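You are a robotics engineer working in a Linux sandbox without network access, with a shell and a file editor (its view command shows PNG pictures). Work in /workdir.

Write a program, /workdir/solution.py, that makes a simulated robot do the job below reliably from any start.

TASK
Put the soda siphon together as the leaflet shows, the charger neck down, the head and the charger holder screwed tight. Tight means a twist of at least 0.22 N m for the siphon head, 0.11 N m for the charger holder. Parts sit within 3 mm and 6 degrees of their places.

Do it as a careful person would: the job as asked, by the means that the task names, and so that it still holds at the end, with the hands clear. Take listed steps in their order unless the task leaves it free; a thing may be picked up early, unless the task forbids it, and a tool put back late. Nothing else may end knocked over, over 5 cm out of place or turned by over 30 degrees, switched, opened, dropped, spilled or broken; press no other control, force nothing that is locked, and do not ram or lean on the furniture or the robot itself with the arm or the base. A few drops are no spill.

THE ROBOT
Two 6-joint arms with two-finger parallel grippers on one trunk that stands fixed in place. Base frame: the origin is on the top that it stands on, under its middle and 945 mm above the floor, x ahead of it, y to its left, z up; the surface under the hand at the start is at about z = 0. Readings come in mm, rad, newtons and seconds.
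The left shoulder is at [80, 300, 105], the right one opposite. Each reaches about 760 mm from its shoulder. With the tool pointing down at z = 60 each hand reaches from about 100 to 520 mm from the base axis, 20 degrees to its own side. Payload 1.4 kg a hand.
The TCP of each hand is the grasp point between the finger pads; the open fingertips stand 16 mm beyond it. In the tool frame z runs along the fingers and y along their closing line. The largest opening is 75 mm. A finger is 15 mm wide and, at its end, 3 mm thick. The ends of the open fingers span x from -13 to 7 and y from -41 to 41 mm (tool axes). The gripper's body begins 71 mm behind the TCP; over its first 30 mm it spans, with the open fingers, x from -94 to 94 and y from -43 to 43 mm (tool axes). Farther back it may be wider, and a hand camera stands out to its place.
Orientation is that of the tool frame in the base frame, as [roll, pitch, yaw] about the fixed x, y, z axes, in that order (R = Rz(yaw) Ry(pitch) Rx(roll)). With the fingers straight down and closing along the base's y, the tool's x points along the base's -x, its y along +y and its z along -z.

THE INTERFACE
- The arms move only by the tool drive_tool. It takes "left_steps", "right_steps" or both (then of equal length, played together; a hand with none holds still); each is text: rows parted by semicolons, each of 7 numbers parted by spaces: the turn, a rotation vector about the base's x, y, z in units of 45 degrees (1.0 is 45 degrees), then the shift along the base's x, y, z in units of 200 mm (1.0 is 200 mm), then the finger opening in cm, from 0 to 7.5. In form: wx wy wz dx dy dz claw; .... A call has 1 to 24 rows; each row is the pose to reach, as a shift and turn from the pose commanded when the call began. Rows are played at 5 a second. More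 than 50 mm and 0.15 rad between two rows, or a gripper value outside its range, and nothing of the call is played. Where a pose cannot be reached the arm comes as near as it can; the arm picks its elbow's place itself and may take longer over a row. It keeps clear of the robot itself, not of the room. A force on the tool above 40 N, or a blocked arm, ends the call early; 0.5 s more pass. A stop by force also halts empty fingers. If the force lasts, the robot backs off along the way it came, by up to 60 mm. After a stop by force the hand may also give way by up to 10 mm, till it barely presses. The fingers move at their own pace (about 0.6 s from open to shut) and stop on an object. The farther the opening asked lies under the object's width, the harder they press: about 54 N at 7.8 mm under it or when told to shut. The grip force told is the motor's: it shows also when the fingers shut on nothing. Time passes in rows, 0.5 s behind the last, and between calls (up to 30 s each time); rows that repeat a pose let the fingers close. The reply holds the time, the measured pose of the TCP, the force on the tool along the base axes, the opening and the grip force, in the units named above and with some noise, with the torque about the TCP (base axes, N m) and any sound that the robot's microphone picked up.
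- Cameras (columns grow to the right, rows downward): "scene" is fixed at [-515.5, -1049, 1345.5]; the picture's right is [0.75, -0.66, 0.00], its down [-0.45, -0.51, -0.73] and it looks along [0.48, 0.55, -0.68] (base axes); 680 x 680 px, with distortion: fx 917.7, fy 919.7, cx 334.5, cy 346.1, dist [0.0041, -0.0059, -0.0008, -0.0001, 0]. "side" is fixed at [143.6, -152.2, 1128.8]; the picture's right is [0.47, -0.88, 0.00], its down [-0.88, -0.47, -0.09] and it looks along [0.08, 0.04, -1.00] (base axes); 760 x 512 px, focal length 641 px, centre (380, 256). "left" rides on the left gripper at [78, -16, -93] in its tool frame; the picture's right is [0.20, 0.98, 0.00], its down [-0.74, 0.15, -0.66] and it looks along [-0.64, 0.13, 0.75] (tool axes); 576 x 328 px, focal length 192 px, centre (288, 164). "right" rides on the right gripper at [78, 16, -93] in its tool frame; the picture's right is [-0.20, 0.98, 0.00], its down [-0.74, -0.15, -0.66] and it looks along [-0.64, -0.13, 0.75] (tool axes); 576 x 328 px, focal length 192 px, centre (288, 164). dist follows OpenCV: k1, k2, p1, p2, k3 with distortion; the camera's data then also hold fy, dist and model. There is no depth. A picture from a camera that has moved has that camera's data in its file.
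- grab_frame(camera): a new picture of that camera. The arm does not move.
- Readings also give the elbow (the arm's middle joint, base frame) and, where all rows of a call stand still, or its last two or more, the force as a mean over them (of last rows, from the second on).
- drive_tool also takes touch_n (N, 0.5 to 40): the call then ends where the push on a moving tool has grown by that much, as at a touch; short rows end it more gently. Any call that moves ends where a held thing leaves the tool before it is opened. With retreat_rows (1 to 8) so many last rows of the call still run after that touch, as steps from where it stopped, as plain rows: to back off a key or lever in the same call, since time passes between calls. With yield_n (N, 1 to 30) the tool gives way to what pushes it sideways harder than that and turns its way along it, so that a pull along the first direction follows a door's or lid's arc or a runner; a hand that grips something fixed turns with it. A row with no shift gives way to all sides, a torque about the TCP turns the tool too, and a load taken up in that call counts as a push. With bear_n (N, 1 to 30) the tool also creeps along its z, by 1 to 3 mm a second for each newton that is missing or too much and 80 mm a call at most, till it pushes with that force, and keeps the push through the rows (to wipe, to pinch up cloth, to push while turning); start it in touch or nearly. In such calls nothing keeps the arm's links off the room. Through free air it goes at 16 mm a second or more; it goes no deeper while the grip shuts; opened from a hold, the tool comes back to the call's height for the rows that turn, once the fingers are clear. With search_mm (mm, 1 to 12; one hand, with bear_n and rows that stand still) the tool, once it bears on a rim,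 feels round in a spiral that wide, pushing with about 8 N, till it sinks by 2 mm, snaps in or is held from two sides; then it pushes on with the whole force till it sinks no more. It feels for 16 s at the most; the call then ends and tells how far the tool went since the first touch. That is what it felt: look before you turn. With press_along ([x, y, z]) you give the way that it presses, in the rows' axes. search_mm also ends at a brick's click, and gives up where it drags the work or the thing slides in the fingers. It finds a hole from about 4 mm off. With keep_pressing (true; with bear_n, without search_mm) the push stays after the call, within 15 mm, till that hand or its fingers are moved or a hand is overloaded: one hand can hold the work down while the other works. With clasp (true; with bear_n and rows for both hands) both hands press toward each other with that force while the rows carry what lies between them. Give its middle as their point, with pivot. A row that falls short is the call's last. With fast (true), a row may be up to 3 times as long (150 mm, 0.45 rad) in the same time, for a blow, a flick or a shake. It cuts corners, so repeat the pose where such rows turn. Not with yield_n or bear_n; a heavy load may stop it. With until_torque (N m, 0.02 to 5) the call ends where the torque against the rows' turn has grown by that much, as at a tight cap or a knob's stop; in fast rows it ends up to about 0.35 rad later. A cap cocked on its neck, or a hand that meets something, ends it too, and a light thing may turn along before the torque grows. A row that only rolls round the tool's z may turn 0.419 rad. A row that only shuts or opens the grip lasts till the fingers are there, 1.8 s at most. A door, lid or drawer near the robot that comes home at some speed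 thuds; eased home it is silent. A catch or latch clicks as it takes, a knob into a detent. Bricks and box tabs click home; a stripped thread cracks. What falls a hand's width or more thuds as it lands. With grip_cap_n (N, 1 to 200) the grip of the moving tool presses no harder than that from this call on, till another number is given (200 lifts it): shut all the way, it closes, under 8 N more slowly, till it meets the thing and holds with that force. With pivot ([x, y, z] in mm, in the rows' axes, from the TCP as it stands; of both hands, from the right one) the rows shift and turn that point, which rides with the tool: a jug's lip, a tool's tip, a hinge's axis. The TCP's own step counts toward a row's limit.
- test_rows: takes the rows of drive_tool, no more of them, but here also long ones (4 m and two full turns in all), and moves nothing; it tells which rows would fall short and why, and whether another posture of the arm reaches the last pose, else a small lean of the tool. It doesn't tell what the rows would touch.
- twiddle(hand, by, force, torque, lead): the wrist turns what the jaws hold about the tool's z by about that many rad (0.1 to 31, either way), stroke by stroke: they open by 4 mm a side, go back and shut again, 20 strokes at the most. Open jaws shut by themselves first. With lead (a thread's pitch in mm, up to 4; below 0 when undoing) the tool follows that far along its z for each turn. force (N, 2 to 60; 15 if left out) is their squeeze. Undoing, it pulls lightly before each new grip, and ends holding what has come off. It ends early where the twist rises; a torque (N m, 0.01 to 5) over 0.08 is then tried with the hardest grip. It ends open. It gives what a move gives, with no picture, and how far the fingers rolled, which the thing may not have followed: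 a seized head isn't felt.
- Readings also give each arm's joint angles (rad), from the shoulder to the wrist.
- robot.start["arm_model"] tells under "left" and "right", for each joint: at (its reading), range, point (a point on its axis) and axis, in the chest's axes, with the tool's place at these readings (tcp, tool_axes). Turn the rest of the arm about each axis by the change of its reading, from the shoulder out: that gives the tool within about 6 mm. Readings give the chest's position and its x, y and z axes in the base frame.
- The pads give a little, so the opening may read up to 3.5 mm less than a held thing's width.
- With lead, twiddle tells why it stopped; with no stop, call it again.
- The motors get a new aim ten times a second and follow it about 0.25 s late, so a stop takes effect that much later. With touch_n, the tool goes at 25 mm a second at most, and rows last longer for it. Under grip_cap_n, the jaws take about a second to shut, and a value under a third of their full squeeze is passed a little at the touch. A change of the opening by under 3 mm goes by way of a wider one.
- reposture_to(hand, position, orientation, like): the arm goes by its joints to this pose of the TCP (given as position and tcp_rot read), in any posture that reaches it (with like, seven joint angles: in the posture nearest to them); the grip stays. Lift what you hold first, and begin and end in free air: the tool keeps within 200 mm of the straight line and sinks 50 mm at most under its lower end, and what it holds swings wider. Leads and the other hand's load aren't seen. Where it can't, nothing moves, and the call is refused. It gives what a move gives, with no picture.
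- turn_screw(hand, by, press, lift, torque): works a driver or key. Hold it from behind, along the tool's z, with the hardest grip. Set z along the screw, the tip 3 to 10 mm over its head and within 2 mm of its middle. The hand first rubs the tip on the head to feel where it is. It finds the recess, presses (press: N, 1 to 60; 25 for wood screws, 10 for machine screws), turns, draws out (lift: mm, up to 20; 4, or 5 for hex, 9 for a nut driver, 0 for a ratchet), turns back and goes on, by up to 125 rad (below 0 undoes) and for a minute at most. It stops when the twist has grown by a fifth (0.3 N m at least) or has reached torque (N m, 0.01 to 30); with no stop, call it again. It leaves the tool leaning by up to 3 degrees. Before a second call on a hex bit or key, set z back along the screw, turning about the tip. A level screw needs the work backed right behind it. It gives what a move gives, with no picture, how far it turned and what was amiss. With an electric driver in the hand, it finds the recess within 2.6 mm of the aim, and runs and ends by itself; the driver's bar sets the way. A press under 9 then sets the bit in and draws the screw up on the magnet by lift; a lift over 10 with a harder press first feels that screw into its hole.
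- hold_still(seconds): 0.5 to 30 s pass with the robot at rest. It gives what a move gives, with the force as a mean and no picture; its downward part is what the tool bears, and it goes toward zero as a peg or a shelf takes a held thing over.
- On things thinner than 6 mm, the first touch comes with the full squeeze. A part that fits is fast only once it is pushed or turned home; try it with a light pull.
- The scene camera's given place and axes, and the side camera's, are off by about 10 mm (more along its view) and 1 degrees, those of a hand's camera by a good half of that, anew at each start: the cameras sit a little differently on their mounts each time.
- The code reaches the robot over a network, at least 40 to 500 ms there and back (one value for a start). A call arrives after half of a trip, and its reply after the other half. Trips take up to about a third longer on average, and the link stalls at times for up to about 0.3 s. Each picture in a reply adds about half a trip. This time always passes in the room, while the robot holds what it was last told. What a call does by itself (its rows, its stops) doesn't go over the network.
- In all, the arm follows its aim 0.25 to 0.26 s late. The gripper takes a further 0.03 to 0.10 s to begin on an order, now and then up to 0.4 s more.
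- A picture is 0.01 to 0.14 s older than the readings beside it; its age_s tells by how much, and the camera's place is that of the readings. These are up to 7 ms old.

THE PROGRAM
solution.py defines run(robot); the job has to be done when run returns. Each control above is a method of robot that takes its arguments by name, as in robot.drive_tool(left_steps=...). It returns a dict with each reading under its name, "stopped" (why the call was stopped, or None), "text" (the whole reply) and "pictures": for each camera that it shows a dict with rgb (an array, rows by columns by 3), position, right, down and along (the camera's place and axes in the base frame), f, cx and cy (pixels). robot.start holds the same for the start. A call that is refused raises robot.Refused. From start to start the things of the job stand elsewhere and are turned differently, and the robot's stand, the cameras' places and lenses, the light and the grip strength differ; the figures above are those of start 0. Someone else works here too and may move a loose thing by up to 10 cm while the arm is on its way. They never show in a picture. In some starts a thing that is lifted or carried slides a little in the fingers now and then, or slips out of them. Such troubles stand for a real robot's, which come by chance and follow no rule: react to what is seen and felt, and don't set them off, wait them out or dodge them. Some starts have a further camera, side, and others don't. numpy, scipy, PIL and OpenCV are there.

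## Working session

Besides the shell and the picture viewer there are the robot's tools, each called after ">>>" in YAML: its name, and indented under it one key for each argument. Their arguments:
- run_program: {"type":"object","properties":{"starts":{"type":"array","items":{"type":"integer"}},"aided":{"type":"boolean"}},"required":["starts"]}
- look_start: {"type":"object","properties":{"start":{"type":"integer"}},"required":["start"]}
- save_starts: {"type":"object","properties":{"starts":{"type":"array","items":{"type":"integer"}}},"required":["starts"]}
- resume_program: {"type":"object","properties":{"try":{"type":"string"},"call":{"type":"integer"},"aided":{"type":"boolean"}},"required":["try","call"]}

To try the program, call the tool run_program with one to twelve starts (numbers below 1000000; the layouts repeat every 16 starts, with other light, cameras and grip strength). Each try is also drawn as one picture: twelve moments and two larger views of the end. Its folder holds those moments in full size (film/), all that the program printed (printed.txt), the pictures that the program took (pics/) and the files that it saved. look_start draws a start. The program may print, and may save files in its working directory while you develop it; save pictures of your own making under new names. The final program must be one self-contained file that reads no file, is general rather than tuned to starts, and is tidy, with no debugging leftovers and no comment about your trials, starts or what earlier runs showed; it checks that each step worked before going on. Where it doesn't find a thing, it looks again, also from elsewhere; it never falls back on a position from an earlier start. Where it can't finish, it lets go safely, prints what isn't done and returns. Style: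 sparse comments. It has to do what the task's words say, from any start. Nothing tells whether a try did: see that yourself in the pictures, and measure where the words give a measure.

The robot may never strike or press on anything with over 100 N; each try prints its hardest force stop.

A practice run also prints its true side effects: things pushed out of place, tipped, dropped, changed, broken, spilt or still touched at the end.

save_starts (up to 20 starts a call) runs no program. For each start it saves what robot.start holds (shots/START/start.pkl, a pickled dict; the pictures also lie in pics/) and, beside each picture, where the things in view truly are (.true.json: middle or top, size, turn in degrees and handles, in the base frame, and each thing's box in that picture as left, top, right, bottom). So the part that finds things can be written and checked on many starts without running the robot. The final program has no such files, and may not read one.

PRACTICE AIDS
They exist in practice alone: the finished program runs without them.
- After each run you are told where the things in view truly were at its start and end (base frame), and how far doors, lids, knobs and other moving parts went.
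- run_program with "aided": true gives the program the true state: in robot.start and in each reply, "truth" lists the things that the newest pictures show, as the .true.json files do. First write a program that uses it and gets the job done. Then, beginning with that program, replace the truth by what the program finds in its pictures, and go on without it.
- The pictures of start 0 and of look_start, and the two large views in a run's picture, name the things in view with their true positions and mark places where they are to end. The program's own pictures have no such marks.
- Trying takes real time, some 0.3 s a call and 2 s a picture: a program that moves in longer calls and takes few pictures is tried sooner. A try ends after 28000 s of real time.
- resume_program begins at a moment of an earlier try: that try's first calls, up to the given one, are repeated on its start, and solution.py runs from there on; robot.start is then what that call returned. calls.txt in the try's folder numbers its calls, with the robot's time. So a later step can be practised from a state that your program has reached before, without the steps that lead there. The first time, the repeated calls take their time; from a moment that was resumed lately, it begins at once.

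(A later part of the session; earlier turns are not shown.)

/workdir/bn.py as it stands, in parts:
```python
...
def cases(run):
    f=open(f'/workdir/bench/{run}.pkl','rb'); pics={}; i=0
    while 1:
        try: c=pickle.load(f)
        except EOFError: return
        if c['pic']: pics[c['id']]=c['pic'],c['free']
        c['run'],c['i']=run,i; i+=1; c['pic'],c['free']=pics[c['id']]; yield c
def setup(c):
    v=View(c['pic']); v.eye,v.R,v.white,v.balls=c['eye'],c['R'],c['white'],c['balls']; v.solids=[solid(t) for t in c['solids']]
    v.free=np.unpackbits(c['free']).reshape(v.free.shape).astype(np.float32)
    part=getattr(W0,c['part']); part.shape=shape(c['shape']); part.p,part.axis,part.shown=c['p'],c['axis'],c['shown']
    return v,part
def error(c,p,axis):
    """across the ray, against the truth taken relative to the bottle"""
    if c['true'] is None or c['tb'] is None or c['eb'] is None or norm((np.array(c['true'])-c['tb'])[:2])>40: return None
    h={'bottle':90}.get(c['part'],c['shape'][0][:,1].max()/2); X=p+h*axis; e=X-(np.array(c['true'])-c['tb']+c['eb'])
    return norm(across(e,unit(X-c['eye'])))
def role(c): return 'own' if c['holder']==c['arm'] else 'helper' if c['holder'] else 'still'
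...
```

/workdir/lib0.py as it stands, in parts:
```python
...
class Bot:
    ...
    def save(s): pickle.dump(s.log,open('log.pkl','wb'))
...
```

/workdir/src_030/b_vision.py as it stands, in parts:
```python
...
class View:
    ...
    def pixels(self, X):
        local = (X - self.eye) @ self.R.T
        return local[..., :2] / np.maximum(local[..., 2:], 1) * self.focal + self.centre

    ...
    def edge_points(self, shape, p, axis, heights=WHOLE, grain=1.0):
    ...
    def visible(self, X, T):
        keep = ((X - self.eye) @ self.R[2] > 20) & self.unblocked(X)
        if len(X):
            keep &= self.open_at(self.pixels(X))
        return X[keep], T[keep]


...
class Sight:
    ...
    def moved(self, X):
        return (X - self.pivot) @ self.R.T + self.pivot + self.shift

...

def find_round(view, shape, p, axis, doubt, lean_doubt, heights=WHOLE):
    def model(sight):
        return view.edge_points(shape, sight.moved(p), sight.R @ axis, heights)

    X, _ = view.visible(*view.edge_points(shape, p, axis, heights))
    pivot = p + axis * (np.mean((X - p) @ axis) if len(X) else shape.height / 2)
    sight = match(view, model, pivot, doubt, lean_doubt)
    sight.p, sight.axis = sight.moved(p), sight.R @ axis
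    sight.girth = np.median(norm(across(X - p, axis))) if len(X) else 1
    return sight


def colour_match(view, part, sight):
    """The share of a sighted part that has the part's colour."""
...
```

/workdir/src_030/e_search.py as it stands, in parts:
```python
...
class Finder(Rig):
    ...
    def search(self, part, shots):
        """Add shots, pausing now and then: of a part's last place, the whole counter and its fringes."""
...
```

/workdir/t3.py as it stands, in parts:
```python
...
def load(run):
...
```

View /workdir/v/end030.png

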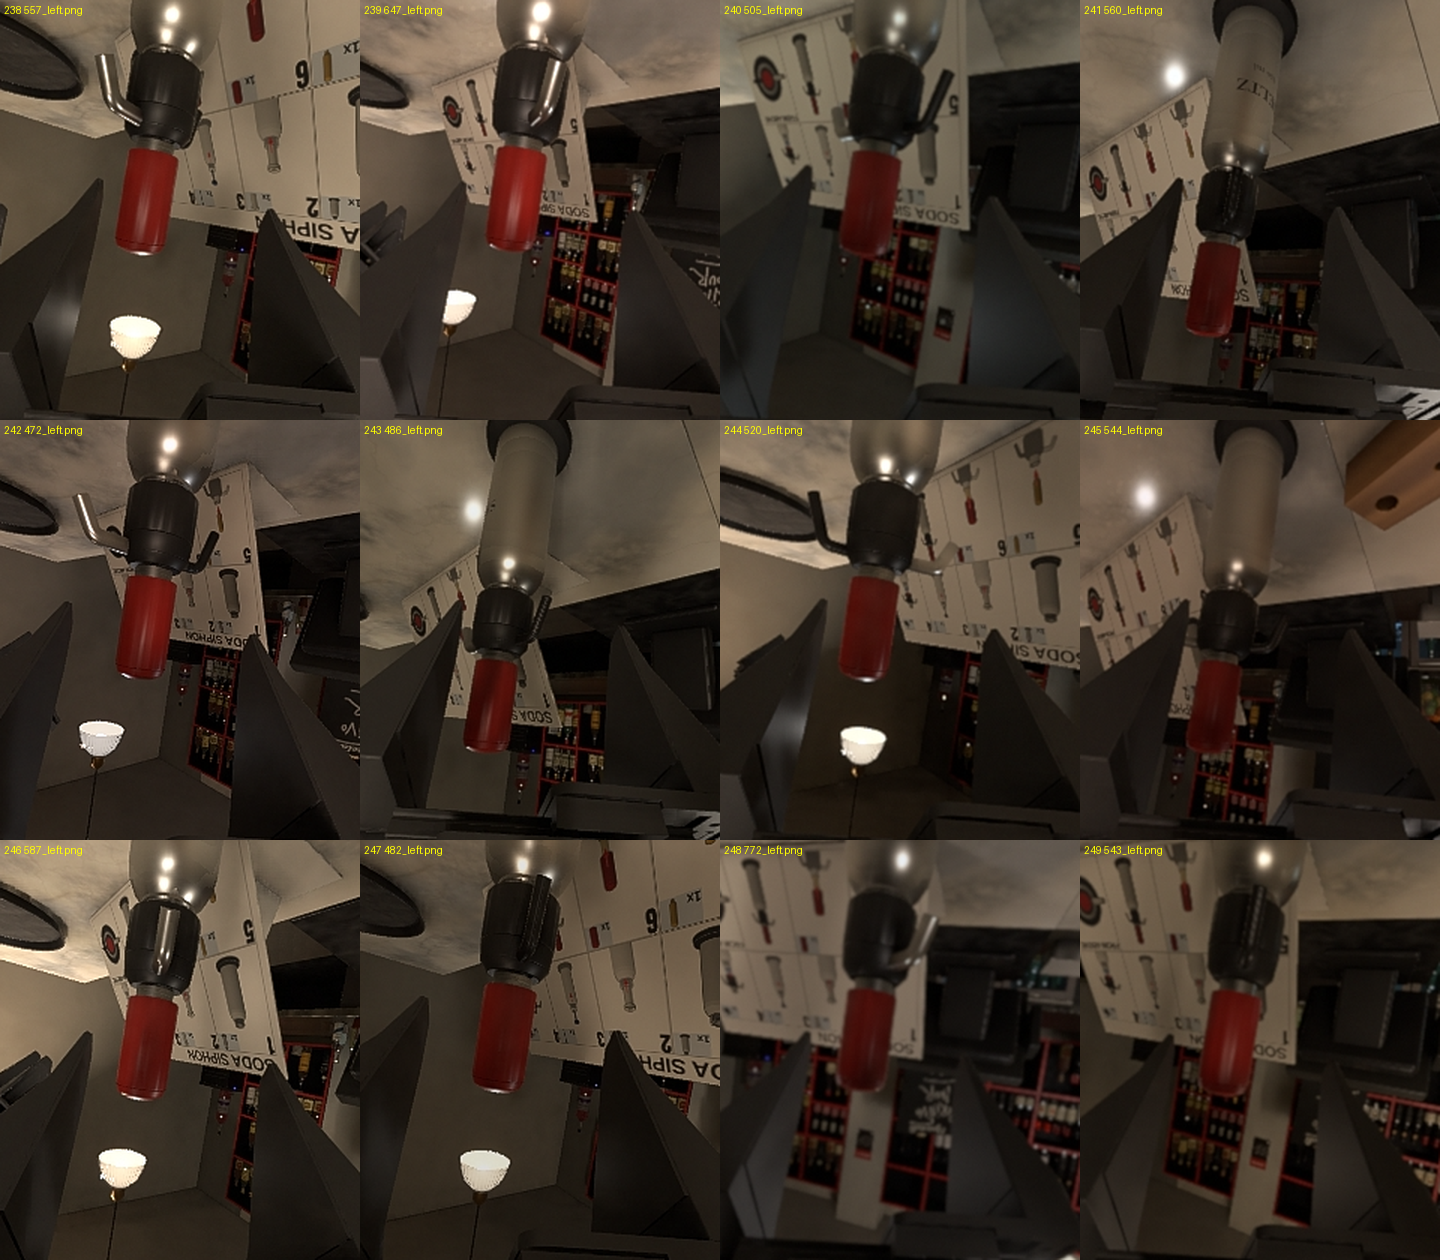

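```bash
cd /workdir; python3 - <<'E'
import glob
from PIL import Image, ImageDraw
d='runs/030_start248'
fs=sorted(glob.glob(d+'/pics/*.png'),key=lambda s:int(s.split('/')[-1].split('_')[0]))
print(len(fs)); print([f.split('/')[-1][:-4] for f in fs[:130]])
fs=fs[14:14+80]
W,H=192,150
S=Image.new('RGB',(W*10,H*8))
for i,f in enumerate(fs):
    im=Image.open(f).convert('RGB').crop((128,40,448,290)).resize((W,H),Image.LANCZOS)
    ImageDraw.Draw(im).text((4,4),f.split('/')[-1][:-4],fill=(255,255,0)); S.paste(im,(W*(i%10),H*(i//10)))
S.save('v/a.png')
E
cat wrap.py | head -120; cat mk.sh nm.sh
```

```text
249
['000_scene', '000_left', '000_right', '000_side', '006_left', '010_left', '013_left', '017_left', '019_left', '022_left', '026_right', '030_right', '032_right', '036_right', '039_right', '041_right', '047_left', '049_left', '051_left', '054_left', '056_left', '067_left', '069_left', '073_left', '076_left', '078_left', '083_left', '085_left', '089_left', '094_left', '103_left', '109_right', '113_right', '116_right', '121_right', '126_right', '129_right', '138_right', '142_right', '148_left', '150_left', '155_right', '159_right', '163_right', '167_right', '171_right', '176_right', '178_right', '188_left', '191_left', '195_right', '198_right', '204_right', '206_right', '211_right', '218_right', '221_right', '224_right', '227_right', '228_left', '234_right', '235_left', '240_right', '241_left', '245_right', '246_left', '249_right', '250_left', '253_right', '254_left', '259_right', '260_left', '264_right', '265_left', '267_right', '268_left', '273_right', '274_left', '280_right', '281_left', '286_right', '287_left', '289_right', '290_left', '300_left', '303_right', '306_left', '310_right', '314_right', '318_right', '320_right', '322_right', '325_right', '327_right', '329_right',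 '330_left', '335_right', '336_left', '341_right', '342_left', '344_right', '345_left', '351_right', '352_left', '357_right', '358_left', '360_right', '361_left', '366_right', '367_left', '372_right', '373_left', '379_right', '380_left', '382_right', '383_left', '388_right', '389_left', '394_right', '395_left', '400_right', '401_left', '403_right', '404_left', '408_right', '409_left', '415_right', '416_left', '418_right', '419_left']
# ---- development wrapper
import pickle,time,traceback,os,copy
np.set_printoptions(precision=1,suppress=True,linewidth=200)
NM={'siphon bottle':'bottle','measuring sleeve':'sleeve','riser tube':'riser','gas charger':'charger','siphon head':'head','charger holder':'holder'}
KEY={'bottle':'bottle','measuring sleeve':'sleeve','riser tube':'riser','charger':'charger','siphon head':'head','charger holder':'holder'}
class Dev:
    def __init__(s,robot):
        s.r=robot; s.start=robot.start; s.Refused=robot.Refused; s.T={}; s.n=0; s.f=open('dev.txt','w',buffering=1); s.lf=open('calls.pkl','wb'); s.w=None; s.t0=time.time(); s.t=0; s.truth(robot.start); os.makedirs('ov',exist_ok=True); s.keep('start',{},robot.start); s.hook=None
    def keep(s,name,kw,rep): pickle.dump((name,kw,rep),s.lf); s.lf.flush()
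    def truth(s,rep):
        s.fresh=set()
        for t in rep.get('truth',[]): s.T[NM.get(t['name'],t['name'])]=t; s.fresh.add(NM.get(t['name'],t['name']))
    def say(s,*a): print(f'[{s.n} {time.time()-s.t0:.0f}s]',*a,file=s.f)
    def __getattr__(s,name):
        def call(**kw):
            rep=getattr(s.r,name)(**kw); s.n+=1; s.truth(rep); s.keep(name,kw,rep)
            if name!='grab_frame':
                h='left' if 'left_steps' in kw else 'right'; rows=kw.get(h+'_steps','').split(';'); s.t=rep.get('time_s',0)
                last=np.array(rows[-1].split(),float) if rows[0] else np.zeros(7)
                snd=[l for l in rep['text'].split('\n') if not l.startswith(('left_','right_','time_s','chest','truth','left joints allow','right joints allow','stopped'))]
                s.say(name[:5],h[0],len(rows),'d',last[3:6]*200,'w%.0f'%(45*norm(last[:3])),{k:v for k,v in kw.items() if 'steps' not in k} or '','P',np.array(rep[h+'_position']),'F',np.array(rep[h+'_force']),'Tz',rep[h+'_ft_torque'][2],rep[('left' if h=='right' else 'right')+'_ft_torque'][2],'g',rep[h+'_gripper_width'],rep[h+'_gripper_force'],'STOP '+rep['stopped'] if rep['stopped'] else '','SND '+' '.join(snd)[:200] if ''.join(snd).strip() else '')
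            return rep
        return call
def brief(x):
    if isinstance(x,(Arm,Part)): return x.name.split()[-1]
    if isinstance(x,Grip): return f'{x.z:.0f}/{np.arctan2(-x.axis[0],-x.axis[2])/DEG:.0f}'
    if isinstance(x,np.ndarray): return f'az{bearing(-x[:,0])/DEG:.0f}' if x.shape==(3,3) else str(x) if x.size<7 else '..'
    if isinstance(x,(tuple,list)): return '('+','.join(brief(y) for y in x[:7])+')'
    if isinstance(x,(float,np.floating)): return f'{x:.2f}'
    return '..' if isinstance(x,(dict,Shot)) else str(x)
def spy(w,dev):
    dev.w=w; w.dev=dev; hv=w.hand_view; see=w.see; sight=w.sight; picture=w.picture; ids={}
    def pic(arm): p=picture(arm); p['id']=dev.n; return p
    def hand_view(arm,pic):
        v=hv(arm,pic); v.im=(255*(pic['rgb'][:,:,::-1]/255.)**.7).astype(np.uint8).copy(); v.id=pic.get('id',0); v.txt=arm.name[0]+str(v.id)
        if not os.path.exists(f'ov/{v.id:04d}.jpg'): dump(v)
        return v
    def dump(v):
        im=v.im[::-1,::-1].copy(); cv2.putText(im,v.txt,(4,14),0,.45,(0,255,255),1); cv2.imwrite(f'ov/{v.id:04d}.jpg',im,[cv2.IMWRITE_JPEG_QUALITY,95])
    def sight2(arm,view,part,*a,**k):
        s=sight(arm,view,part,*a,**k); dev.s=s; return s
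    obs=w.belief.observe
    def obs2(*a): dev.surprise=obs(*a); return dev.surprise
    w.belief.observe=obs2
    def see2(arm,view,part,*a,**k):
        dev.surprise=-1; ok=see(arm,view,part,*a,**k); s=dev.s; key=KEY[part.name]
        X,_=view.visible(*view.edge_points(part.shape,s.p,s.axis,part.shown))
        for u in np.round(view.pixels(X)).astype(int) if len(X) else []: view.im[u[1],u[0]]=(0,255,0) if ok else (0,0,255)
        view.txt+=f' {key[:3]} {s.quality:.2f}'; dump(view); t=dev.T.get(key) if key in dev.fresh and view.id==dev.n else None
        dev.say('   see',arm.name[0],key,bool(ok),f'q{s.quality:.2f} n{s.count}','sh',s.shift,'rot',rotvec(s.R)/DEG,'est',part.at(90 if part is w.bottle else part.shape.height/2),part.pose()[1][:2]/DEG,*(['true',t['centre'],t['tilt']] if t else []),'s%.1f'%dev.surprise)
        return ok
    w.hand_view,w.see,w.sight,w.picture=hand_view,see2,sight2,pic
    def trace(name,pre=True):
        f=getattr(w,name)
        def g(*a,**k):
            if pre: dev.say('>>',name,*[brief(x) for x in a],f't={dev.t:.0f}')
            if dev.hook: dev.hook(name,*a)
            try: r=f(*a,**k)
            except Trouble as e:
                if not hasattr(e,'said'): dev.say('TROUBLE',name,e); e.said=1
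                raise
            if r is not None: dev.say('<<',name,brief(r))
            return r
        setattr(w,name,g)
    for n in 'survey mount locate approach pick put_down insert post lower seated tighten snug let_go clear_away shove'.split(): trace(n)
    for n in 'centre detour find travel withdraw'.split(): trace(n,False)
    route=w.route
    def route2(arm,goal):
        try: return route(arm,goal)
        except Trouble:
            pickle.dump(dict(arm=arm.name,goal=goal,arms=[dict(read=a.read,error=a.error,width=a.width,part=a.part and a.part.name,grip=a.grip and vars(a.grip)) for a in w.arms],parts=[dict(p=p.p,axis=p.axis,shown=p.shown,lost=p.lost) for p in w.parts],boxes=[dict(p=b.p,R=b.R) for b in w.boxes],fitted={p.name:z for p,z in w.fitted.items()}),open(f'route{dev.n}.pkl','wb')); raise
    w.route=route2
    watch=w.watch
    def watch2(arm):
        r=watch(arm); part=arm.part; b=w.bottle; h=w.height(part); z=max(FITS[part.name].mouth-h,0) if not FITS[part.name].thread else 0
        dev.say('OFFSET',across(part.at(z)-b.p,b.axis)[:2],'h %.1f'%h,(part.pose()[1]-b.axis)[:2]/DEG); return r
    w.watch=watch2
    seated=w.seated; stack=w.stack
    def stack2(part,z):
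        if z is not None and part.p is not None: dev.say('SEAT',part.name,'dz %.1f'%(w.height(part)-z),'top off',across(part.at(part.shape.height)-w.bottle.p,w.bottle.axis)[:2],'lean',(part.axis-w.bottle.axis)[:2]/DEG)
        stack(part,z)
    w.stack=stack2
HOOK=None
def run(robot):
    dev=Dev(robot)
    try:
        w=Job(dev); spy(w,dev)
        if HOOK: HOOK(w,dev)
        w.assemble()
    except Exception: dev.say(traceback.format_exc()); print(traceback.format_exc()[-900:])
    dev.say('END',f't={dev.t:.0f} cpu={time.process_time():.0f}')
#!/bin/bash
cd /workdir; cat src/[a-z]_*.py wrap.py "$@" > solution.py
#!/bin/bash
for r in runs/$1_*; do echo "${r:5}: $(grep -c '>> lower' $r/dev.txt) lowers, $(grep -c '<< lower False' $r/dev.txt) failed; recentred $(awk '/>> lower/{a=1}/<< lower/{a=0} a&&/<< centre/{n++}END{print n+0}' $r/dev.txt); $(grep -c '>> post' $r/dev.txt) posts; seated- $(grep -c '<< seated False' $r/dev.txt); maxF $(grep -oE 'F \[[^]]*\]' $r/dev.txt | tr -d 'F[]' | awk '{f=sqrt($1*$1+$2*$2+$3*$3); if(f>m)m=f}END{printf "%.0f",m}'); $(grep TROUBLE $r/dev.txt | sed -E 's/^\[([0-9]+).*TROUBLE /\1 /' | tr '\n' ';')"; done
```

View /workdir/v/a.png

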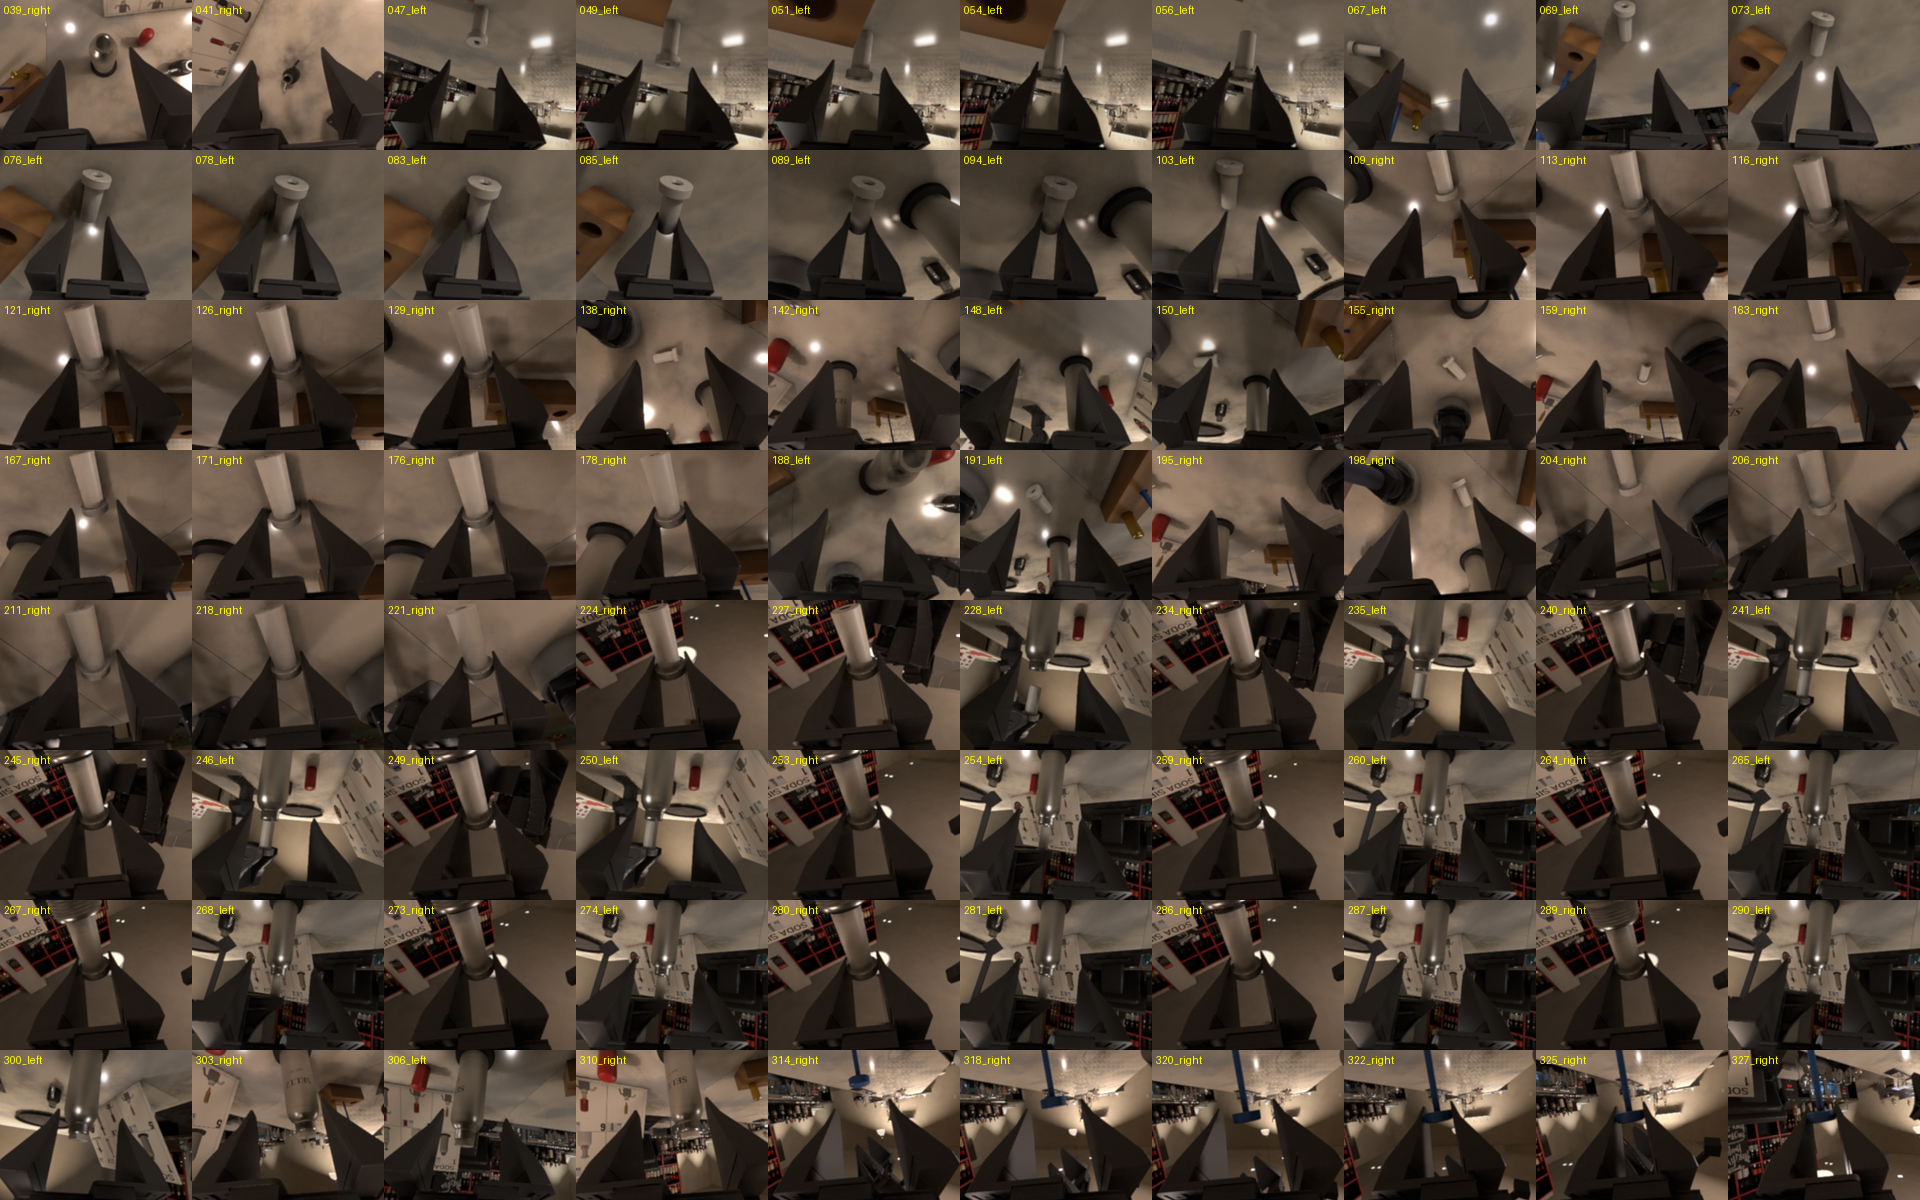

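```bash
cd /workdir; ls runs | sed 's/_.*//' | sort | uniq -c | tr '\n' ' '; python3 - <<'E'
import glob,re,collections
S=collections.defaultdict(lambda:[0,0,[]])
for f in sorted(glob.glob('runs/0*/dev.txt')):
    if int(f[5:8])<12: continue
    cur=None
    for l in open(f):
        m=re.search(r'\[(\d+) .*>> pick (\w+) (\w+) (\S+)',l)
        if m: cur=(m[3],m[4]); S[cur][0]+=1; n0=int(m[1])
        m=re.search(r'\[(\d+) .*TROUBLE (\w+) .*slipped out',l)
        if m and cur: S[cur][1]+=1; S[cur][2].append(f'{f[5:8]}_{f[14:-8]}:{m[1]}({int(m[1])-n0})')
for k in sorted(S): print(k,S[k][0],S[k][1],' '.join(S[k][2]))
E
```

```text
      1 002       1 003       1 004       4 005       1 006       1 007       1 008       1 009       2 010       1 011       1 012       6 013      12 014      10 015       8 016       1 017       8 018      10 019      10 020       1 021       1 022       1 023       1 024       1 025       1 026       1 027       1 028      12 029      12 030       1 m0       1 m1       1 m10       1 m12       1 m13       1 m14       1 m5       1 m8       1 m9 ('bottle', '181/50') 2 0 
('bottle', '183/35') 2 1 015_187:41(12)
('bottle', '183/50') 24 3 016_205:47(18) 019_219:46(11) 029_219:49(14)
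('charger', '26/-104') 1 0 
('charger', '26/104') 1 0 
('charger', '50/104') 1 1 018_211:446(28)
('charger', '50/70') 3 1 016_199:520(16)
('charger', '50/90') 3 0 
('charger', '52/50') 41 5 016_193:547(13) 016_204:560(18) 018_211:409(12) 018_213:357(16) 029_234:261(15)
('head', '59/104') 1 0 
('head', '59/90') 1 0 
('head', '61/75') 1 1 015_183:217(15)
('head', '62/75') 2 0 
('head', '63/-62') 2 0 
('head', '63/62') 1 0 
('head', '65/55') 1 0 
('head', '66/42') 9 1 015_183:168(19)
('head', '66/55') 9 1 016_192:270(16)
('head', '67/42') 42 12 016_193:360(13) 016_199:307(13) 016_202:293(18) 016_205:374(14) 016_206:290(13) 018_208:450(19) 018_211:267(15) 018_214:193(10) 018_216:271(12) 018_217:147(15) 019_219:262(18) 019_223:154(11)
('holder', '12/-118') 1 0 
('holder', '12/-90') 1 0 
('holder', '45/90') 2 1 029_223:428(15)
('holder', '48/70') 2 1 029_223:398(31)
('holder', '50/55') 35 4 016_193:619(13) 016_204:590(20) 029_208:356(16) 029_223:325(13)
('holder', '52/55') 10 0 
('sleeve', '10/104') 2 0 
('sleeve', '10/90') 1 0 
('sleeve', '12/-125') 5 0 
('sleeve', '28/104') 1 0 
('sleeve', '28/118') 1 0 
('sleeve', '55/-62') 1 0 
('sleeve', '55/104') 1 0 
('sleeve', '55/65') 4 0 
('sleeve', '55/90') 8 3 015_187:119(12) 018_208:149(15) 018_208:239(16)
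('sleeve', '56/35') 34 10 016_193:76(15) 016_199:44(15) 016_202:43(14) 016_204:41(13) 016_205:132(22) 016_206:67(13) 016_207:45(16) 018_211:46(18) 018_216:42(14) 029_230:50(15)
('sleeve', '56/50') 7 0 
('sleeve', '57/35') 10 0 
('sleeve', '57/50') 2 0 
('sleeve', '60/42') 4 2 016_192:70(15) 018_208:68(12)
('tube', '100/-76') 1 0 
('tube', '164/90') 1 0 
('tube', '165/-62') 1 0 
('tube', '165/-76') 1 0 
('tube', '165/104') 1 0 
('tube', '165/55') 28 6 016_192:135(17) 016_193:201(14) 016_205:252(14) 016_207:69(14) 018_213:107(15) 018_216:114(12)
('tube', '165/65') 15 3 016_202:164(16) 016_204:215(15) 016_206:150(12)
('tube', '165/78') 3 1 016_199:121(14)
('tube', '165/90') 4 0 
('tube', '166/55') 7 0 
('tube', '166/65') 1 0 
('tube', '65/-76') 1 0 
```

```bash
cd /workdir; cat bn.py; echo ------; cat b1.py; echo ------; cat harvest.py; ls -la bench
```

```text
import pickle,glob,sys,os
SRC=os.environ.get('SRC','src')
exec(''.join(open(f).read() for f in sorted(glob.glob(f'/workdir/{SRC}/[a-z]_*.py'))))
np.set_printoptions(precision=1,suppress=True,linewidth=200)
W0=World(); SH={}
def shape(t):
    k=t[0].tobytes()
    if k not in SH: SH[k]=Shape(*t)
    return SH[k]
def solid(t):
    if t[0]=='box': b=Box(t[1],t[2]); b.R=t[3]; return b
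    s=Part('x',shape(t[1]),p=t[2]); s.axis=t[3]; return s
def cases(run):
    f=open(f'/workdir/bench/{run}.pkl','rb'); pics={}; i=0
    while 1:
        try: c=pickle.load(f)
        except EOFError: return
        if c['pic']: pics[c['id']]=c['pic'],c['free']
        c['run'],c['i']=run,i; i+=1; c['pic'],c['free']=pics[c['id']]; yield c
def setup(c):
    v=View(c['pic']); v.eye,v.R,v.white,v.balls=c['eye'],c['R'],c['white'],c['balls']; v.solids=[solid(t) for t in c['solids']]
    v.free=np.unpackbits(c['free']).reshape(v.free.shape).astype(np.float32)
    part=getattr(W0,c['part']); part.shape=shape(c['shape']); part.p,part.axis,part.shown=c['p'],c['axis'],c['shown']
    return v,part
def error(c,p,axis):
    """across the ray, against the truth taken relative to the bottle"""
    if c['true'] is None or c['tb'] is None or c['eb'] is None or norm((np.array(c['true'])-c['tb'])[:2])>40: return None
    h={'bottle':90}.get(c['part'],c['shape'][0][:,1].max()/2); X=p+h*axis; e=X-(np.array(c['true'])-c['tb']+c['eb'])
    return norm(across(e,unit(X-c['eye'])))
def role(c): return 'own' if c['holder']==c['arm'] else 'helper' if c['holder'] else 'still'
RUNS=sorted(os.path.basename(f)[:-4] for f in glob.glob('/workdir/bench/*.pkl'))
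------
from bn import *
rows=[]
for r in RUNS:
    for c in cases(r):
        p,axis,q,n=c['res']
        if q<.38 or n<20 or not c['now']: continue
        v,part=setup(c); s=Sight(p+axis*np.mean(part.coloured)); s.p,s.axis=p,axis
        z = np.linspace(*part.coloured, 5)[:, None, None]; side = unit(np.cross(axis, s.pivot - v.eye)) * np.array([[-0.6], [0], [0.6]])
        X = (s.at(z) + side * part.shape.radius_at(z)).reshape(-1, 3); X = v.visible(X, X)[0]
        t=np.log(v.read(v.rgb,v.pixels(X))/v.white)@TINTS if len(X)>2 else np.zeros((0,3))
        rows.append(dict(run=r,id=c['id'],part=c['part'],role=role(c),cm=colour_match(v,part,s),e=error(c,p,axis),q=q,n=n,t=t))
pickle.dump(rows,open('b1.pkl','wb'))
------
# harvest.py SOLUTION RUN : replay a run and keep the inputs of every sighting
import sys,pickle,os
sol,run_=sys.argv[1:3]; src=open(sol).read(); D=f'/workdir/runs/{run_}'; os.makedirs(D+'/rp',exist_ok=True); f=open(D+'/calls.pkl','rb'); os.chdir(D+'/rp'); exec(src)
out=open(f'/workdir/bench/{run_}.pkl','wb'); W=[]
class Rob:
    class Refused(Exception): pass
    def __init__(s): s.start=pickle.load(f)[2]; s.n=0
    def __getattr__(s,name):
        def call(**kw):
            n,k,rep=pickle.load(f); s.n+=1
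            assert n==name and set(k)==set(kw),(s.n,n,name)
            return rep
        return call
def sh(s): return (s.profile,s.creases,s.holes)
def sol_(s):
    if isinstance(s,Box): return ('box',s.half,s.p,s.R)
    return ('part',sh(s.shape),*s.pose())
vi=View.__init__
def vi2(s,pic): vi(s,pic); s.pic=pic
View.__init__=vi2
sight0=World.sight; done=set()
def sight(w,arm,view,part):
    s=sight0(w,arm,view,part); dev=w.dev; p,axis=part.pose()
    doubt,lean=w.belief.doubt(part,arm,part.at(np.clip(part.shown,0,part.shape.height).mean()),axis); key=KEY[part.name]; now=view.id==dev.n
    pickle.dump(dict(id=view.id,now=now,arm=arm.name,part=key,holder=part.arm and part.arm.name,shape=sh(part.shape),p=p,axis=axis,doubt=doubt+1.5,lean=lean+DEG,shown=part.shown,eye=view.eye,R=view.R,white=view.white,balls=view.balls,solids=[sol_(x) for x in view.solids],
        pic=None if view.id in done else dict(view.pic),free=None if view.id in done else np.packbits(view.free>0.5),res=(s.p,s.axis,s.quality,s.count),true=dev.T.get(key,{}).get('centre') if now and key in dev.fresh else None,tb=dev.T.get('bottle',{}).get('centre'),eb=None if w.bottle.p is None else w.bottle.at(90)),out); done.add(view.id)
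    return s
World.sight=sight
Dev.keep=lambda *a:None
cv2.imwrite=lambda *a:None
run(Rob()); out.close()
total 1231072
drwxr-xr-x  2 agent agent      4096 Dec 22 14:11 .
drwxr-xr-x 13 agent agent      4096 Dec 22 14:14 ..
-rw-r--r--  1 agent agent 105255946 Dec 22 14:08 029_start208.pkl
-rw-r--r--  1 agent agent  96888725 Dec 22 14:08 029_start211.pkl
-rw-r--r--  1 agent agent 116653803 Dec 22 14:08 029_start213.pkl
-rw-r--r--  1 agent agent  98104815 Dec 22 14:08 029_start214.pkl
-rw-r--r--  1 agent agent  92044196 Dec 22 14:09 029_start216.pkl
-rw-r--r--  1 agent agent  98682481 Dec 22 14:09 029_start217.pkl
-rw-r--r--  1 agent agent 110632181 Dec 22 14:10 029_start219.pkl
-rw-r--r--  1 agent agent 129950722 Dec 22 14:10 029_start223.pkl
-rw-r--r--  1 agent agent 104044914 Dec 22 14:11 029_start230.pkl
-rw-r--r--  1 agent agent 104550739 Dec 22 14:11 029_start234.pkl
-rw-r--r--  1 agent agent  96823256 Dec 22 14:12 029_start236.pkl
-rw-r--r--  1 agent agent 106945387 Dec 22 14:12 029_start237.pkl
```

```bash
cd /workdir; cat > b2.py <<'E'
from bn import *
rows=pickle.load(open('b1.pkl','rb'))
bad=[r for r in rows if r['e'] is not None and r['e']>4.5]
print(len(rows),len(bad))
for r in bad: print(r['run'][-3:],r['id'],r['part'],r['role'],'e%.1f q%.2f n%d cm%.2f'%(r['e'],r['q'],r['n'],r['cm']))
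E
OMP_NUM_THREADS=1 python3 b2.py
```

```text
2917 159
208 38 bottle still e5.1 q0.72 n118 cm0.86
208 48 bottle own e8.6 q0.75 n116 cm0.91
208 80 bottle still e7.4 q0.77 n125 cm0.90
208 133 bottle still e5.8 q0.75 n114 cm0.99
208 158 riser helper e4.7 q0.77 n114 cm0.23
208 167 riser still e5.0 q0.75 n37 cm0.92
208 217 bottle still e4.6 q0.61 n204 cm0.96
208 398 charger still e4.6 q0.70 n37 cm0.68
208 404 charger still e7.5 q0.68 n41 cm0.64
208 410 charger still e7.6 q0.65 n41 cm0.64
208 432 bottle still e4.9 q0.66 n249 cm0.86
211 183 head own e5.3 q0.68 n167 cm0.80
211 288 charger helper e13.5 q0.68 n52 cm0.03
211 288 charger helper e5.2 q0.73 n41 cm0.47
211 349 bottle still e6.1 q0.71 n99 cm0.50
213 48 bottle own e6.3 q0.67 n120 cm0.99
213 99 sleeve own e5.7 q0.79 n130 cm0.90
213 99 bottle still e5.6 q0.77 n35 cm0.50
213 99 bottle still e5.1 q0.75 n35 cm0.50
213 100 bottle still e6.9 q0.74 n162 cm0.98
213 164 riser own e6.1 q0.82 n134 cm0.46
213 166 riser own e5.7 q0.81 n136 cm0.47
213 167 riser helper e7.0 q0.78 n78 cm0.50
213 172 riser own e4.8 q0.84 n135 cm0.49
213 179 riser helper e7.0 q0.88 n94 cm0.50
213 184 riser own e4.9 q0.84 n135 cm0.49
213 185 riser helper e9.7 q0.87 n96 cm0.50
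213 187 riser own e6.7 q0.82 n138 cm0.48
213 193 riser own e7.1 q0.82 n140 cm0.52
213 194 riser helper e11.3 q0.67 n64 cm0.50
213 196 riser own e6.2 q0.82 n139 cm0.49
213 197 riser helper e5.3 q0.63 n66 cm0.50
213 209 riser still e4.6 q0.68 n28 cm0.90
213 228 head own e7.5 q0.70 n130 cm0.88
213 228 bottle still e5.1 q0.55 n101 cm0.50
213 236 head helper e5.6 q0.58 n97 cm0.86
213 236 head helper e7.2 q0.64 n82 cm0.89
213 284 bottle still e4.7 q0.65 n160 cm0.50
213 361 charger own e7.6 q0.71 n57 cm0.72
213 361 bottle still e5.8 q0.80 n86 cm0.50
213 370 charger helper e5.5 q0.53 n53 cm0.67
213 419 holder own e6.4 q0.67 n81 cm0.79
213 421 holder own e5.5 q0.66 n81 cm0.77
213 422 charger still e5.1 q0.86 n47 cm0.85
213 530 bottle still e6.4 q0.58 n204 cm0.50
214 163 bottle still e5.1 q0.62 n68 cm0.50
214 210 bottle still e5.2 q0.73 n104 cm0.50
214 370 holder own e4.8 q0.85 n89 cm0.72
216 172 bottle still e9.0 q0.47 n25 cm0.50
216 258 charger own e8.7 q0.73 n64 cm0.71
216 258 bottle still e6.0 q0.76 n76 cm0.50
216 267 charger helper e5.6 q0.65 n42 cm0.64
216 273 charger helper e4.6 q0.68 n40 cm0.74
216 308 holder own e4.6 q0.70 n93 cm0.62
216 320 charger still e5.9 q0.66 n30 cm0.81
216 326 charger still e5.2 q0.62 n30 cm0.87
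216 375 bottle still e5.1 q0.44 n181 cm0.50
217 102 riser own e4.9 q0.83 n118 cm0.35
217 189 bottle still e10.1 q0.46 n29 cm0.50
217 189 bottle still e9.5 q0.52 n27 cm0.50
217 189 head still e4.7 q0.76 n159 cm0.84
217 215 bottle still e4.6 q0.53 n164 cm0.50
217 278 bottle still e5.5 q0.79 n174 cm0.99
217 294 bottle still e5.5 q0.77 n64 cm0.50
217 297 bottle still e4.6 q0.77 n176 cm0.97
217 297 charger helper e4.9 q0.60 n41 cm0.69
217 332 holder own e5.3 q0.77 n96 cm0.63
217 335 bottle still e7.8 q0.42 n26 cm0.50
217 335 bottle still e6.9 q0.40 n25 cm0.50
217 338 bottle still e5.8 q0.71 n129 cm0.98
217 338 charger still e7.9 q0.77 n40 cm0.79
217 338 charger still e8.1 q0.76 n42 cm0.79
217 367 holder own e5.4 q0.72 n95 cm0.65
217 383 bottle still e4.6 q0.57 n250 cm0.94
217 395 bottle still e4.5 q0.75 n88 cm0.50
219 37 bottle still e6.5 q0.76 n105 cm0.78
219 87 bottle still e12.2 q0.77 n102 cm0.88
219 90 bottle still e8.9 q0.80 n110 cm0.90
219 113 bottle still e5.3 q0.72 n125 cm0.81
219 169 riser own e6.9 q0.80 n123 cm0.43
219 171 riser own e5.1 q0.81 n123 cm0.39
219 178 riser helper e4.8 q0.82 n76 cm0.50
219 190 riser helper e5.9 q0.81 n74 cm0.50
219 192 riser own e5.7 q0.86 n122 cm0.50
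219 193 bottle still e4.5 q0.73 n218 cm0.96
219 254 head own e7.0 q0.73 n166 cm0.95
219 254 bottle still e5.6 q0.72 n46 cm0.50
219 256 head own e5.9 q0.72 n166 cm0.94
219 281 bottle still e7.1 q0.46 n24 cm0.50
219 281 head still e5.1 q0.73 n171 cm0.91
219 297 bottle still e6.1 q0.76 n103 cm0.50
219 447 charger still e6.5 q0.83 n32 cm0.88
219 452 bottle still e6.9 q0.60 n26 cm0.50
223 51 sleeve own e5.7 q0.55 n138 cm0.99
223 51 bottle still e6.2 q0.78 n90 cm0.66
223 104 riser own e7.5 q0.86 n135 cm0.68
223 159 head own e5.3 q0.72 n146 cm0.80
223 199 bottle still e12.6 q0.45 n23 cm0.50
223 287 charger own e6.6 q0.69 n65 cm0.74
223 287 bottle still e6.3 q0.67 n75 cm0.50
223 296 charger helper e4.7 q0.52 n43 cm0.62
223 305 charger helper e8.5 q0.66 n36 cm0.51
223 471 holder own e6.0 q0.66 n87 cm0.76
223 473 holder own e5.8 q0.63 n86 cm0.74
223 496 holder helper e7.2 q0.59 n64 cm0.70
223 508 holder helper e5.8 q0.61 n61 cm0.73
223 513 holder helper e12.0 q0.72 n61 cm0.46
223 519 holder helper e20.1 q0.58 n73 cm0.22
223 519 holder helper e20.6 q0.61 n68 cm0.22
223 522 holder helper e22.6 q0.64 n67 cm0.29
223 527 holder own e8.3 q0.76 n83 cm0.77
223 534 holder helper e6.2 q0.68 n64 cm0.70
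223 540 holder helper e12.8 q0.80 n61 cm0.47
223 540 holder helper e12.8 q0.81 n65 cm0.48
223 603 bottle still e7.1 q0.59 n198 cm0.50
223 644 bottle still e12.9 q0.68 n132 cm0.97
230 74 bottle own e5.5 q0.82 n102 cm0.94
230 122 sleeve helper e4.9 q0.52 n69 cm0.78
230 122 sleeve helper e4.8 q0.48 n84 cm0.76
230 285 bottle still e5.6 q0.59 n139 cm0.50
230 357 charger own e5.5 q0.59 n68 cm0.97
230 423 bottle still e6.9 q0.42 n25 cm0.50
234 90 riser own e6.8 q0.74 n126 cm0.45
234 92 riser own e5.6 q0.70 n129 cm0.56
234 146 head own e5.9 q0.72 n152 cm0.99
234 148 head own e4.8 q0.72 n152 cm0.97
234 165 head still e5.0 q0.71 n173 cm0.95
234 181 bottle still e5.1 q0.71 n142 cm0.50
234 192 bottle still e6.3 q0.47 n181 cm0.50
234 216 bottle still e4.5 q0.49 n156 cm0.50
234 351 charger own e9.2 q0.67 n72 cm0.60
234 351 bottle still e8.3 q0.39 n53 cm0.50
234 353 charger own e10.3 q0.64 n73 cm0.59
234 353 bottle still e7.0 q0.45 n53 cm0.50
234 359 charger own e5.3 q0.65 n56 cm0.58
234 359 bottle still e7.8 q0.42 n69 cm0.50
234 360 bottle still e5.0 q0.73 n94 cm0.50
234 370 bottle still e4.7 q0.60 n65 cm0.50
236 102 bottle still e6.0 q0.70 n137 cm0.83
236 129 riser still e10.8 q0.72 n30 cm0.53
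236 237 bottle still e10.6 q0.48 n149 cm0.50
236 240 bottle still e6.9 q0.45 n142 cm0.50
236 255 bottle still e5.9 q0.48 n148 cm0.50
236 258 bottle still e5.3 q0.40 n134 cm0.50
236 292 charger own e5.5 q0.75 n63 cm0.92
236 409 bottle still e6.0 q0.64 n174 cm0.50
237 38 bottle still e7.6 q0.86 n122 cm1.00
237 48 bottle own e7.2 q0.80 n112 cm0.98
237 63 bottle still e4.8 q0.86 n128 cm1.00
237 141 bottle still e6.7 q0.81 n102 cm0.98
237 223 head own e5.0 q0.66 n120 cm0.83
237 258 bottle still e5.6 q0.64 n113 cm0.50
237 261 bottle still e4.5 q0.60 n111 cm0.50
237 270 bottle still e5.6 q0.66 n102 cm0.50
237 273 bottle still e7.1 q0.56 n109 cm0.50
237 395 bottle still e5.9 q0.75 n43 cm0.50
237 405 bottle still e5.2 q0.73 n49 cm0.50
237 405 charger still e4.8 q0.79 n39 cm0.88
237 416 bottle still e4.9 q0.73 n86 cm0.50
```

```bash
cd /workdir; cat > b3.py <<'E'
from bn import *
import bn
G=bn.__dict__; ref0=G['refine']; L=[]
def ref(*a,**k):
    s=ref0(*a,**k); L.append(s); return s
G['refine']=ref
from PIL import Image
ims=[]
for run,ids in (('029_start223',(496,502,508,513,519,522,534,540)),('029_start211',(288,))):
    for c in cases(run):
        if c['id'] in ids and role(c)=='helper':
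            v,part=setup(c); L.clear(); m0=G['match']; G['match']=lambda *a: m0(*a,tries=6)
            s=G['find_round'](v,part.shape,c['p'],c['axis'],c['doubt'],c['lean'],c['shown']); G['match']=m0
            print(run[-3:],c['id'],'doubt %.1f prior err %.1f'%(c['doubt'],error(c,c['p'],c['axis']) or -1))
            for t in L:
                t.p,t.axis=t.moved(c['p']),t.R@c['axis']
                print('    q%.2f n%d cm%.2f e%.1f'%(t.quality,t.count,colour_match(v,part,t),error(c,t.p,t.axis) or -1),t.shift)
            im=(255*(c['pic']['rgb']/255.)**.6).astype(np.uint8); im=cv2.resize(im,None,fx=4,fy=4,interpolation=cv2.INTER_CUBIC)
            X,_=v.visible(*v.edge_points(part.shape,c['res'][0],c['res'][1]))
            for u in v.pixels(X): cv2.circle(im,tuple(((u+.5)*4).astype(int)),1,(0,255,0),-1)
            u=((v.pixels(c['p']+30*c['axis'])+.5)*4).astype(int); ims.append(np.ascontiguousarray(im[max(u[1]-220,0):,max(u[0]-160,0):][:440,:320][::-1,::-1]))
S=Image.new('RGB',(320*5,440*((len(ims)+4)//5)))
for i,im in enumerate(ims): S.paste(Image.fromarray(im),(320*(i%5),440*(i//5)))
S.save('v/a.png')
E
OMP_NUM_THREADS=1 python3 b3.py
```

```text
223 496 doubt 3.6 prior err 2.4
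    q0.53 n64 cm0.70 e8.5 [0.7 6.2 2.9]
    q0.59 n64 cm0.70 e7.2 [0.6 6.2 0.1]
    q0.56 n65 cm0.73 e3.4 [-0.   1.1  0.1]
223 502 doubt 3.6 prior err 5.4
    q0.60 n59 cm0.83 e2.8 [-2.1 -4.   0.6]
    q0.56 n62 cm0.45 e11.8 [ 4.9  4.9 -0.1]
    q0.49 n64 cm0.57 e12.7 [-0.4  7.3  3.4]
223 508 doubt 3.3 prior err 3.6
    q0.61 n61 cm0.73 e5.8 [ 3.4  2.9 -0.7]
    q0.48 n61 cm0.74 e4.1 [0.8 0.4 0.3]
223 513 doubt 3.4 prior err 5.1
    q0.66 n60 cm0.74 e3.4 [-1.3 -3.4  0.8]
    q0.56 n62 cm0.50 e11.1 [4.9 4.5 0.2]
    q0.62 n60 cm0.84 e3.1 [-2.  -4.1  0.9]
    q0.48 n64 cm0.57 e12.5 [0.6 6.4 4.1]
    q0.66 n59 cm0.78 e2.3 [-1.2 -3.8 -4.2]
223 513 doubt 8.1 prior err 5.1
    q0.63 n59 cm0.44 e12.4 [16.7 -0.8  2.6]
    q0.72 n61 cm0.46 e12.0 [18.  -1.4 -1.5]
    q0.61 n59 cm0.77 e2.2 [ 3.  -6.3  0.1]
    q0.67 n60 cm0.80 e3.7 [-1.  -3.5  1.2]
    q0.55 n59 cm0.81 e2.9 [ 2.5 -7.1  1. ]
    q0.61 n65 cm0.77 e1.5 [-1.4 -3.5 -1.6]
223 519 doubt 3.9 prior err 12.5
    q0.55 n70 cm0.22 e20.6 [8.9 4.4 0.6]
    q0.58 n73 cm0.22 e20.1 [ 4.9  6.1 -0.3]
    q0.53 n69 cm0.34 e21.0 [3.7 6.7 5.1]
    q0.50 n69 cm0.46 e13.9 [-4.4  3.9  0.7]
    q0.50 n60 cm0.74 e5.4 [-4.2 -6.8  2. ]
    q0.63 n59 cm0.70 e4.2 [-6.  -8.7  2.2]
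223 519 doubt 8.1 prior err 12.5
    q0.61 n68 cm0.22 e20.6 [9.  4.4 0.5]
    q0.61 n63 cm0.80 e3.7 [-9.  -9.6  2. ]
    q0.56 n70 cm0.30 e21.3 [5.7 5.8 5.6]
    q0.71 n59 cm0.69 e4.9 [ -2.4 -11.4   3.4]
    q0.63 n64 cm0.84 e1.9 [-10.2  -8.8   0.1]
    q0.57 n69 cm0.20 e21.2 [-6.6 11.4  6.5]
223 522 doubt 4.1 prior err 18.6
    q0.60 n70 cm0.22 e21.1 [0.8 2.1 2.2]
    q0.64 n67 cm0.29 e22.6 [0.3 2.3 7.3]
    q0.44 n71 cm0.06 e32.0 [ 2.7 12.1  8. ]
    q0.67 n68 cm0.22 e20.7 [ 0.3  2.4 -1. ]
    q0.64 n67 cm0.29 e22.6 [0.3 2.3 7.3]
    q0.38 n67 cm0.17 e25.9 [3.3 6.3 2.7]
223 534 doubt 3.9 prior err 3.3
    q0.65 n61 cm0.76 e1.9 [ 1.3 -0.3 -4.1]
    q0.66 n61 cm0.79 e3.7 [-1.8  1.8 -0.3]
    q0.68 n64 cm0.71 e6.2 [ 1.2  5.  -4.1]
    q0.67 n65 cm0.65 e6.6 [-1.   6.1 -0.6]
    q0.47 n63 cm0.78 e2.5 [ 1.1  1.4 -3.2]
223 540 doubt 3.7 prior err 5.3
    q0.76 n63 cm0.60 e14.6 [ 5.2  5.5 -6.8]
    q0.80 n61 cm0.47 e12.8 [5.7 5.2 2. ]
    q0.63 n62 cm0.80 e2.2 [-1.1 -4.6  2.4]
    q0.54 n63 cm0.87 e0.7 [-7.5 -1.2 -1.1]
    q0.51 n57 cm0.77 e8.2 [-2.5 -4.5 -7.9]
223 540 doubt 8.1 prior err 5.3
    q0.78 n68 cm0.58 e14.8 [ 3.9  6.1 -7.4]
    q0.81 n65 cm0.48 e12.8 [6.4 4.9 1.9]
    q0.75 n65 cm0.58 e14.7 [ 4.4  5.8 -7.3]
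    q0.68 n56 cm0.82 e1.7 [ 3.2 -8.9  2.9]
    q0.68 n62 cm0.79 e6.7 [-4.2 -3.3 -6.6]
    q0.63 n61 cm0.74 e3.5 [-1.2 -5.6  4. ]
211 288 doubt 4.6 prior err 1.0
    q0.60 n42 cm0.37 e3.6 [ 3.   0.3 -2.7]
    q0.46 n38 cm0.34 e0.6 [2.2 0.1 1.1]
    q0.68 n52 cm0.03 e13.5 [-11.    6.1  -2. ]
    q0.65 n45 cm0.00 e13.9 [-11.5   5.8   3.6]
    q0.49 n51 cm0.54 e10.7 [ 0.7  0.5 -9.9]
211 288 doubt 8.9 prior err 1.0
    q0.73 n41 cm0.47 e5.2 [10.5  6.6 -3.2]
    q0.52 n38 cm0.34 e0.6 [5.3 2.4 1.6]
    q0.64 n45 cm0.43 e8.2 [11.4  7.2 -6.4]
    q0.65 n53 cm0.02 e13.4 [-10.9   6.1  -0.7]
    q0.67 n46 cm0.00 e13.9 [-13.1   4.3   3.6]
    q0.49 n51 cm0.68 e12.7 [ 10.5   9.1 -10.8]
```

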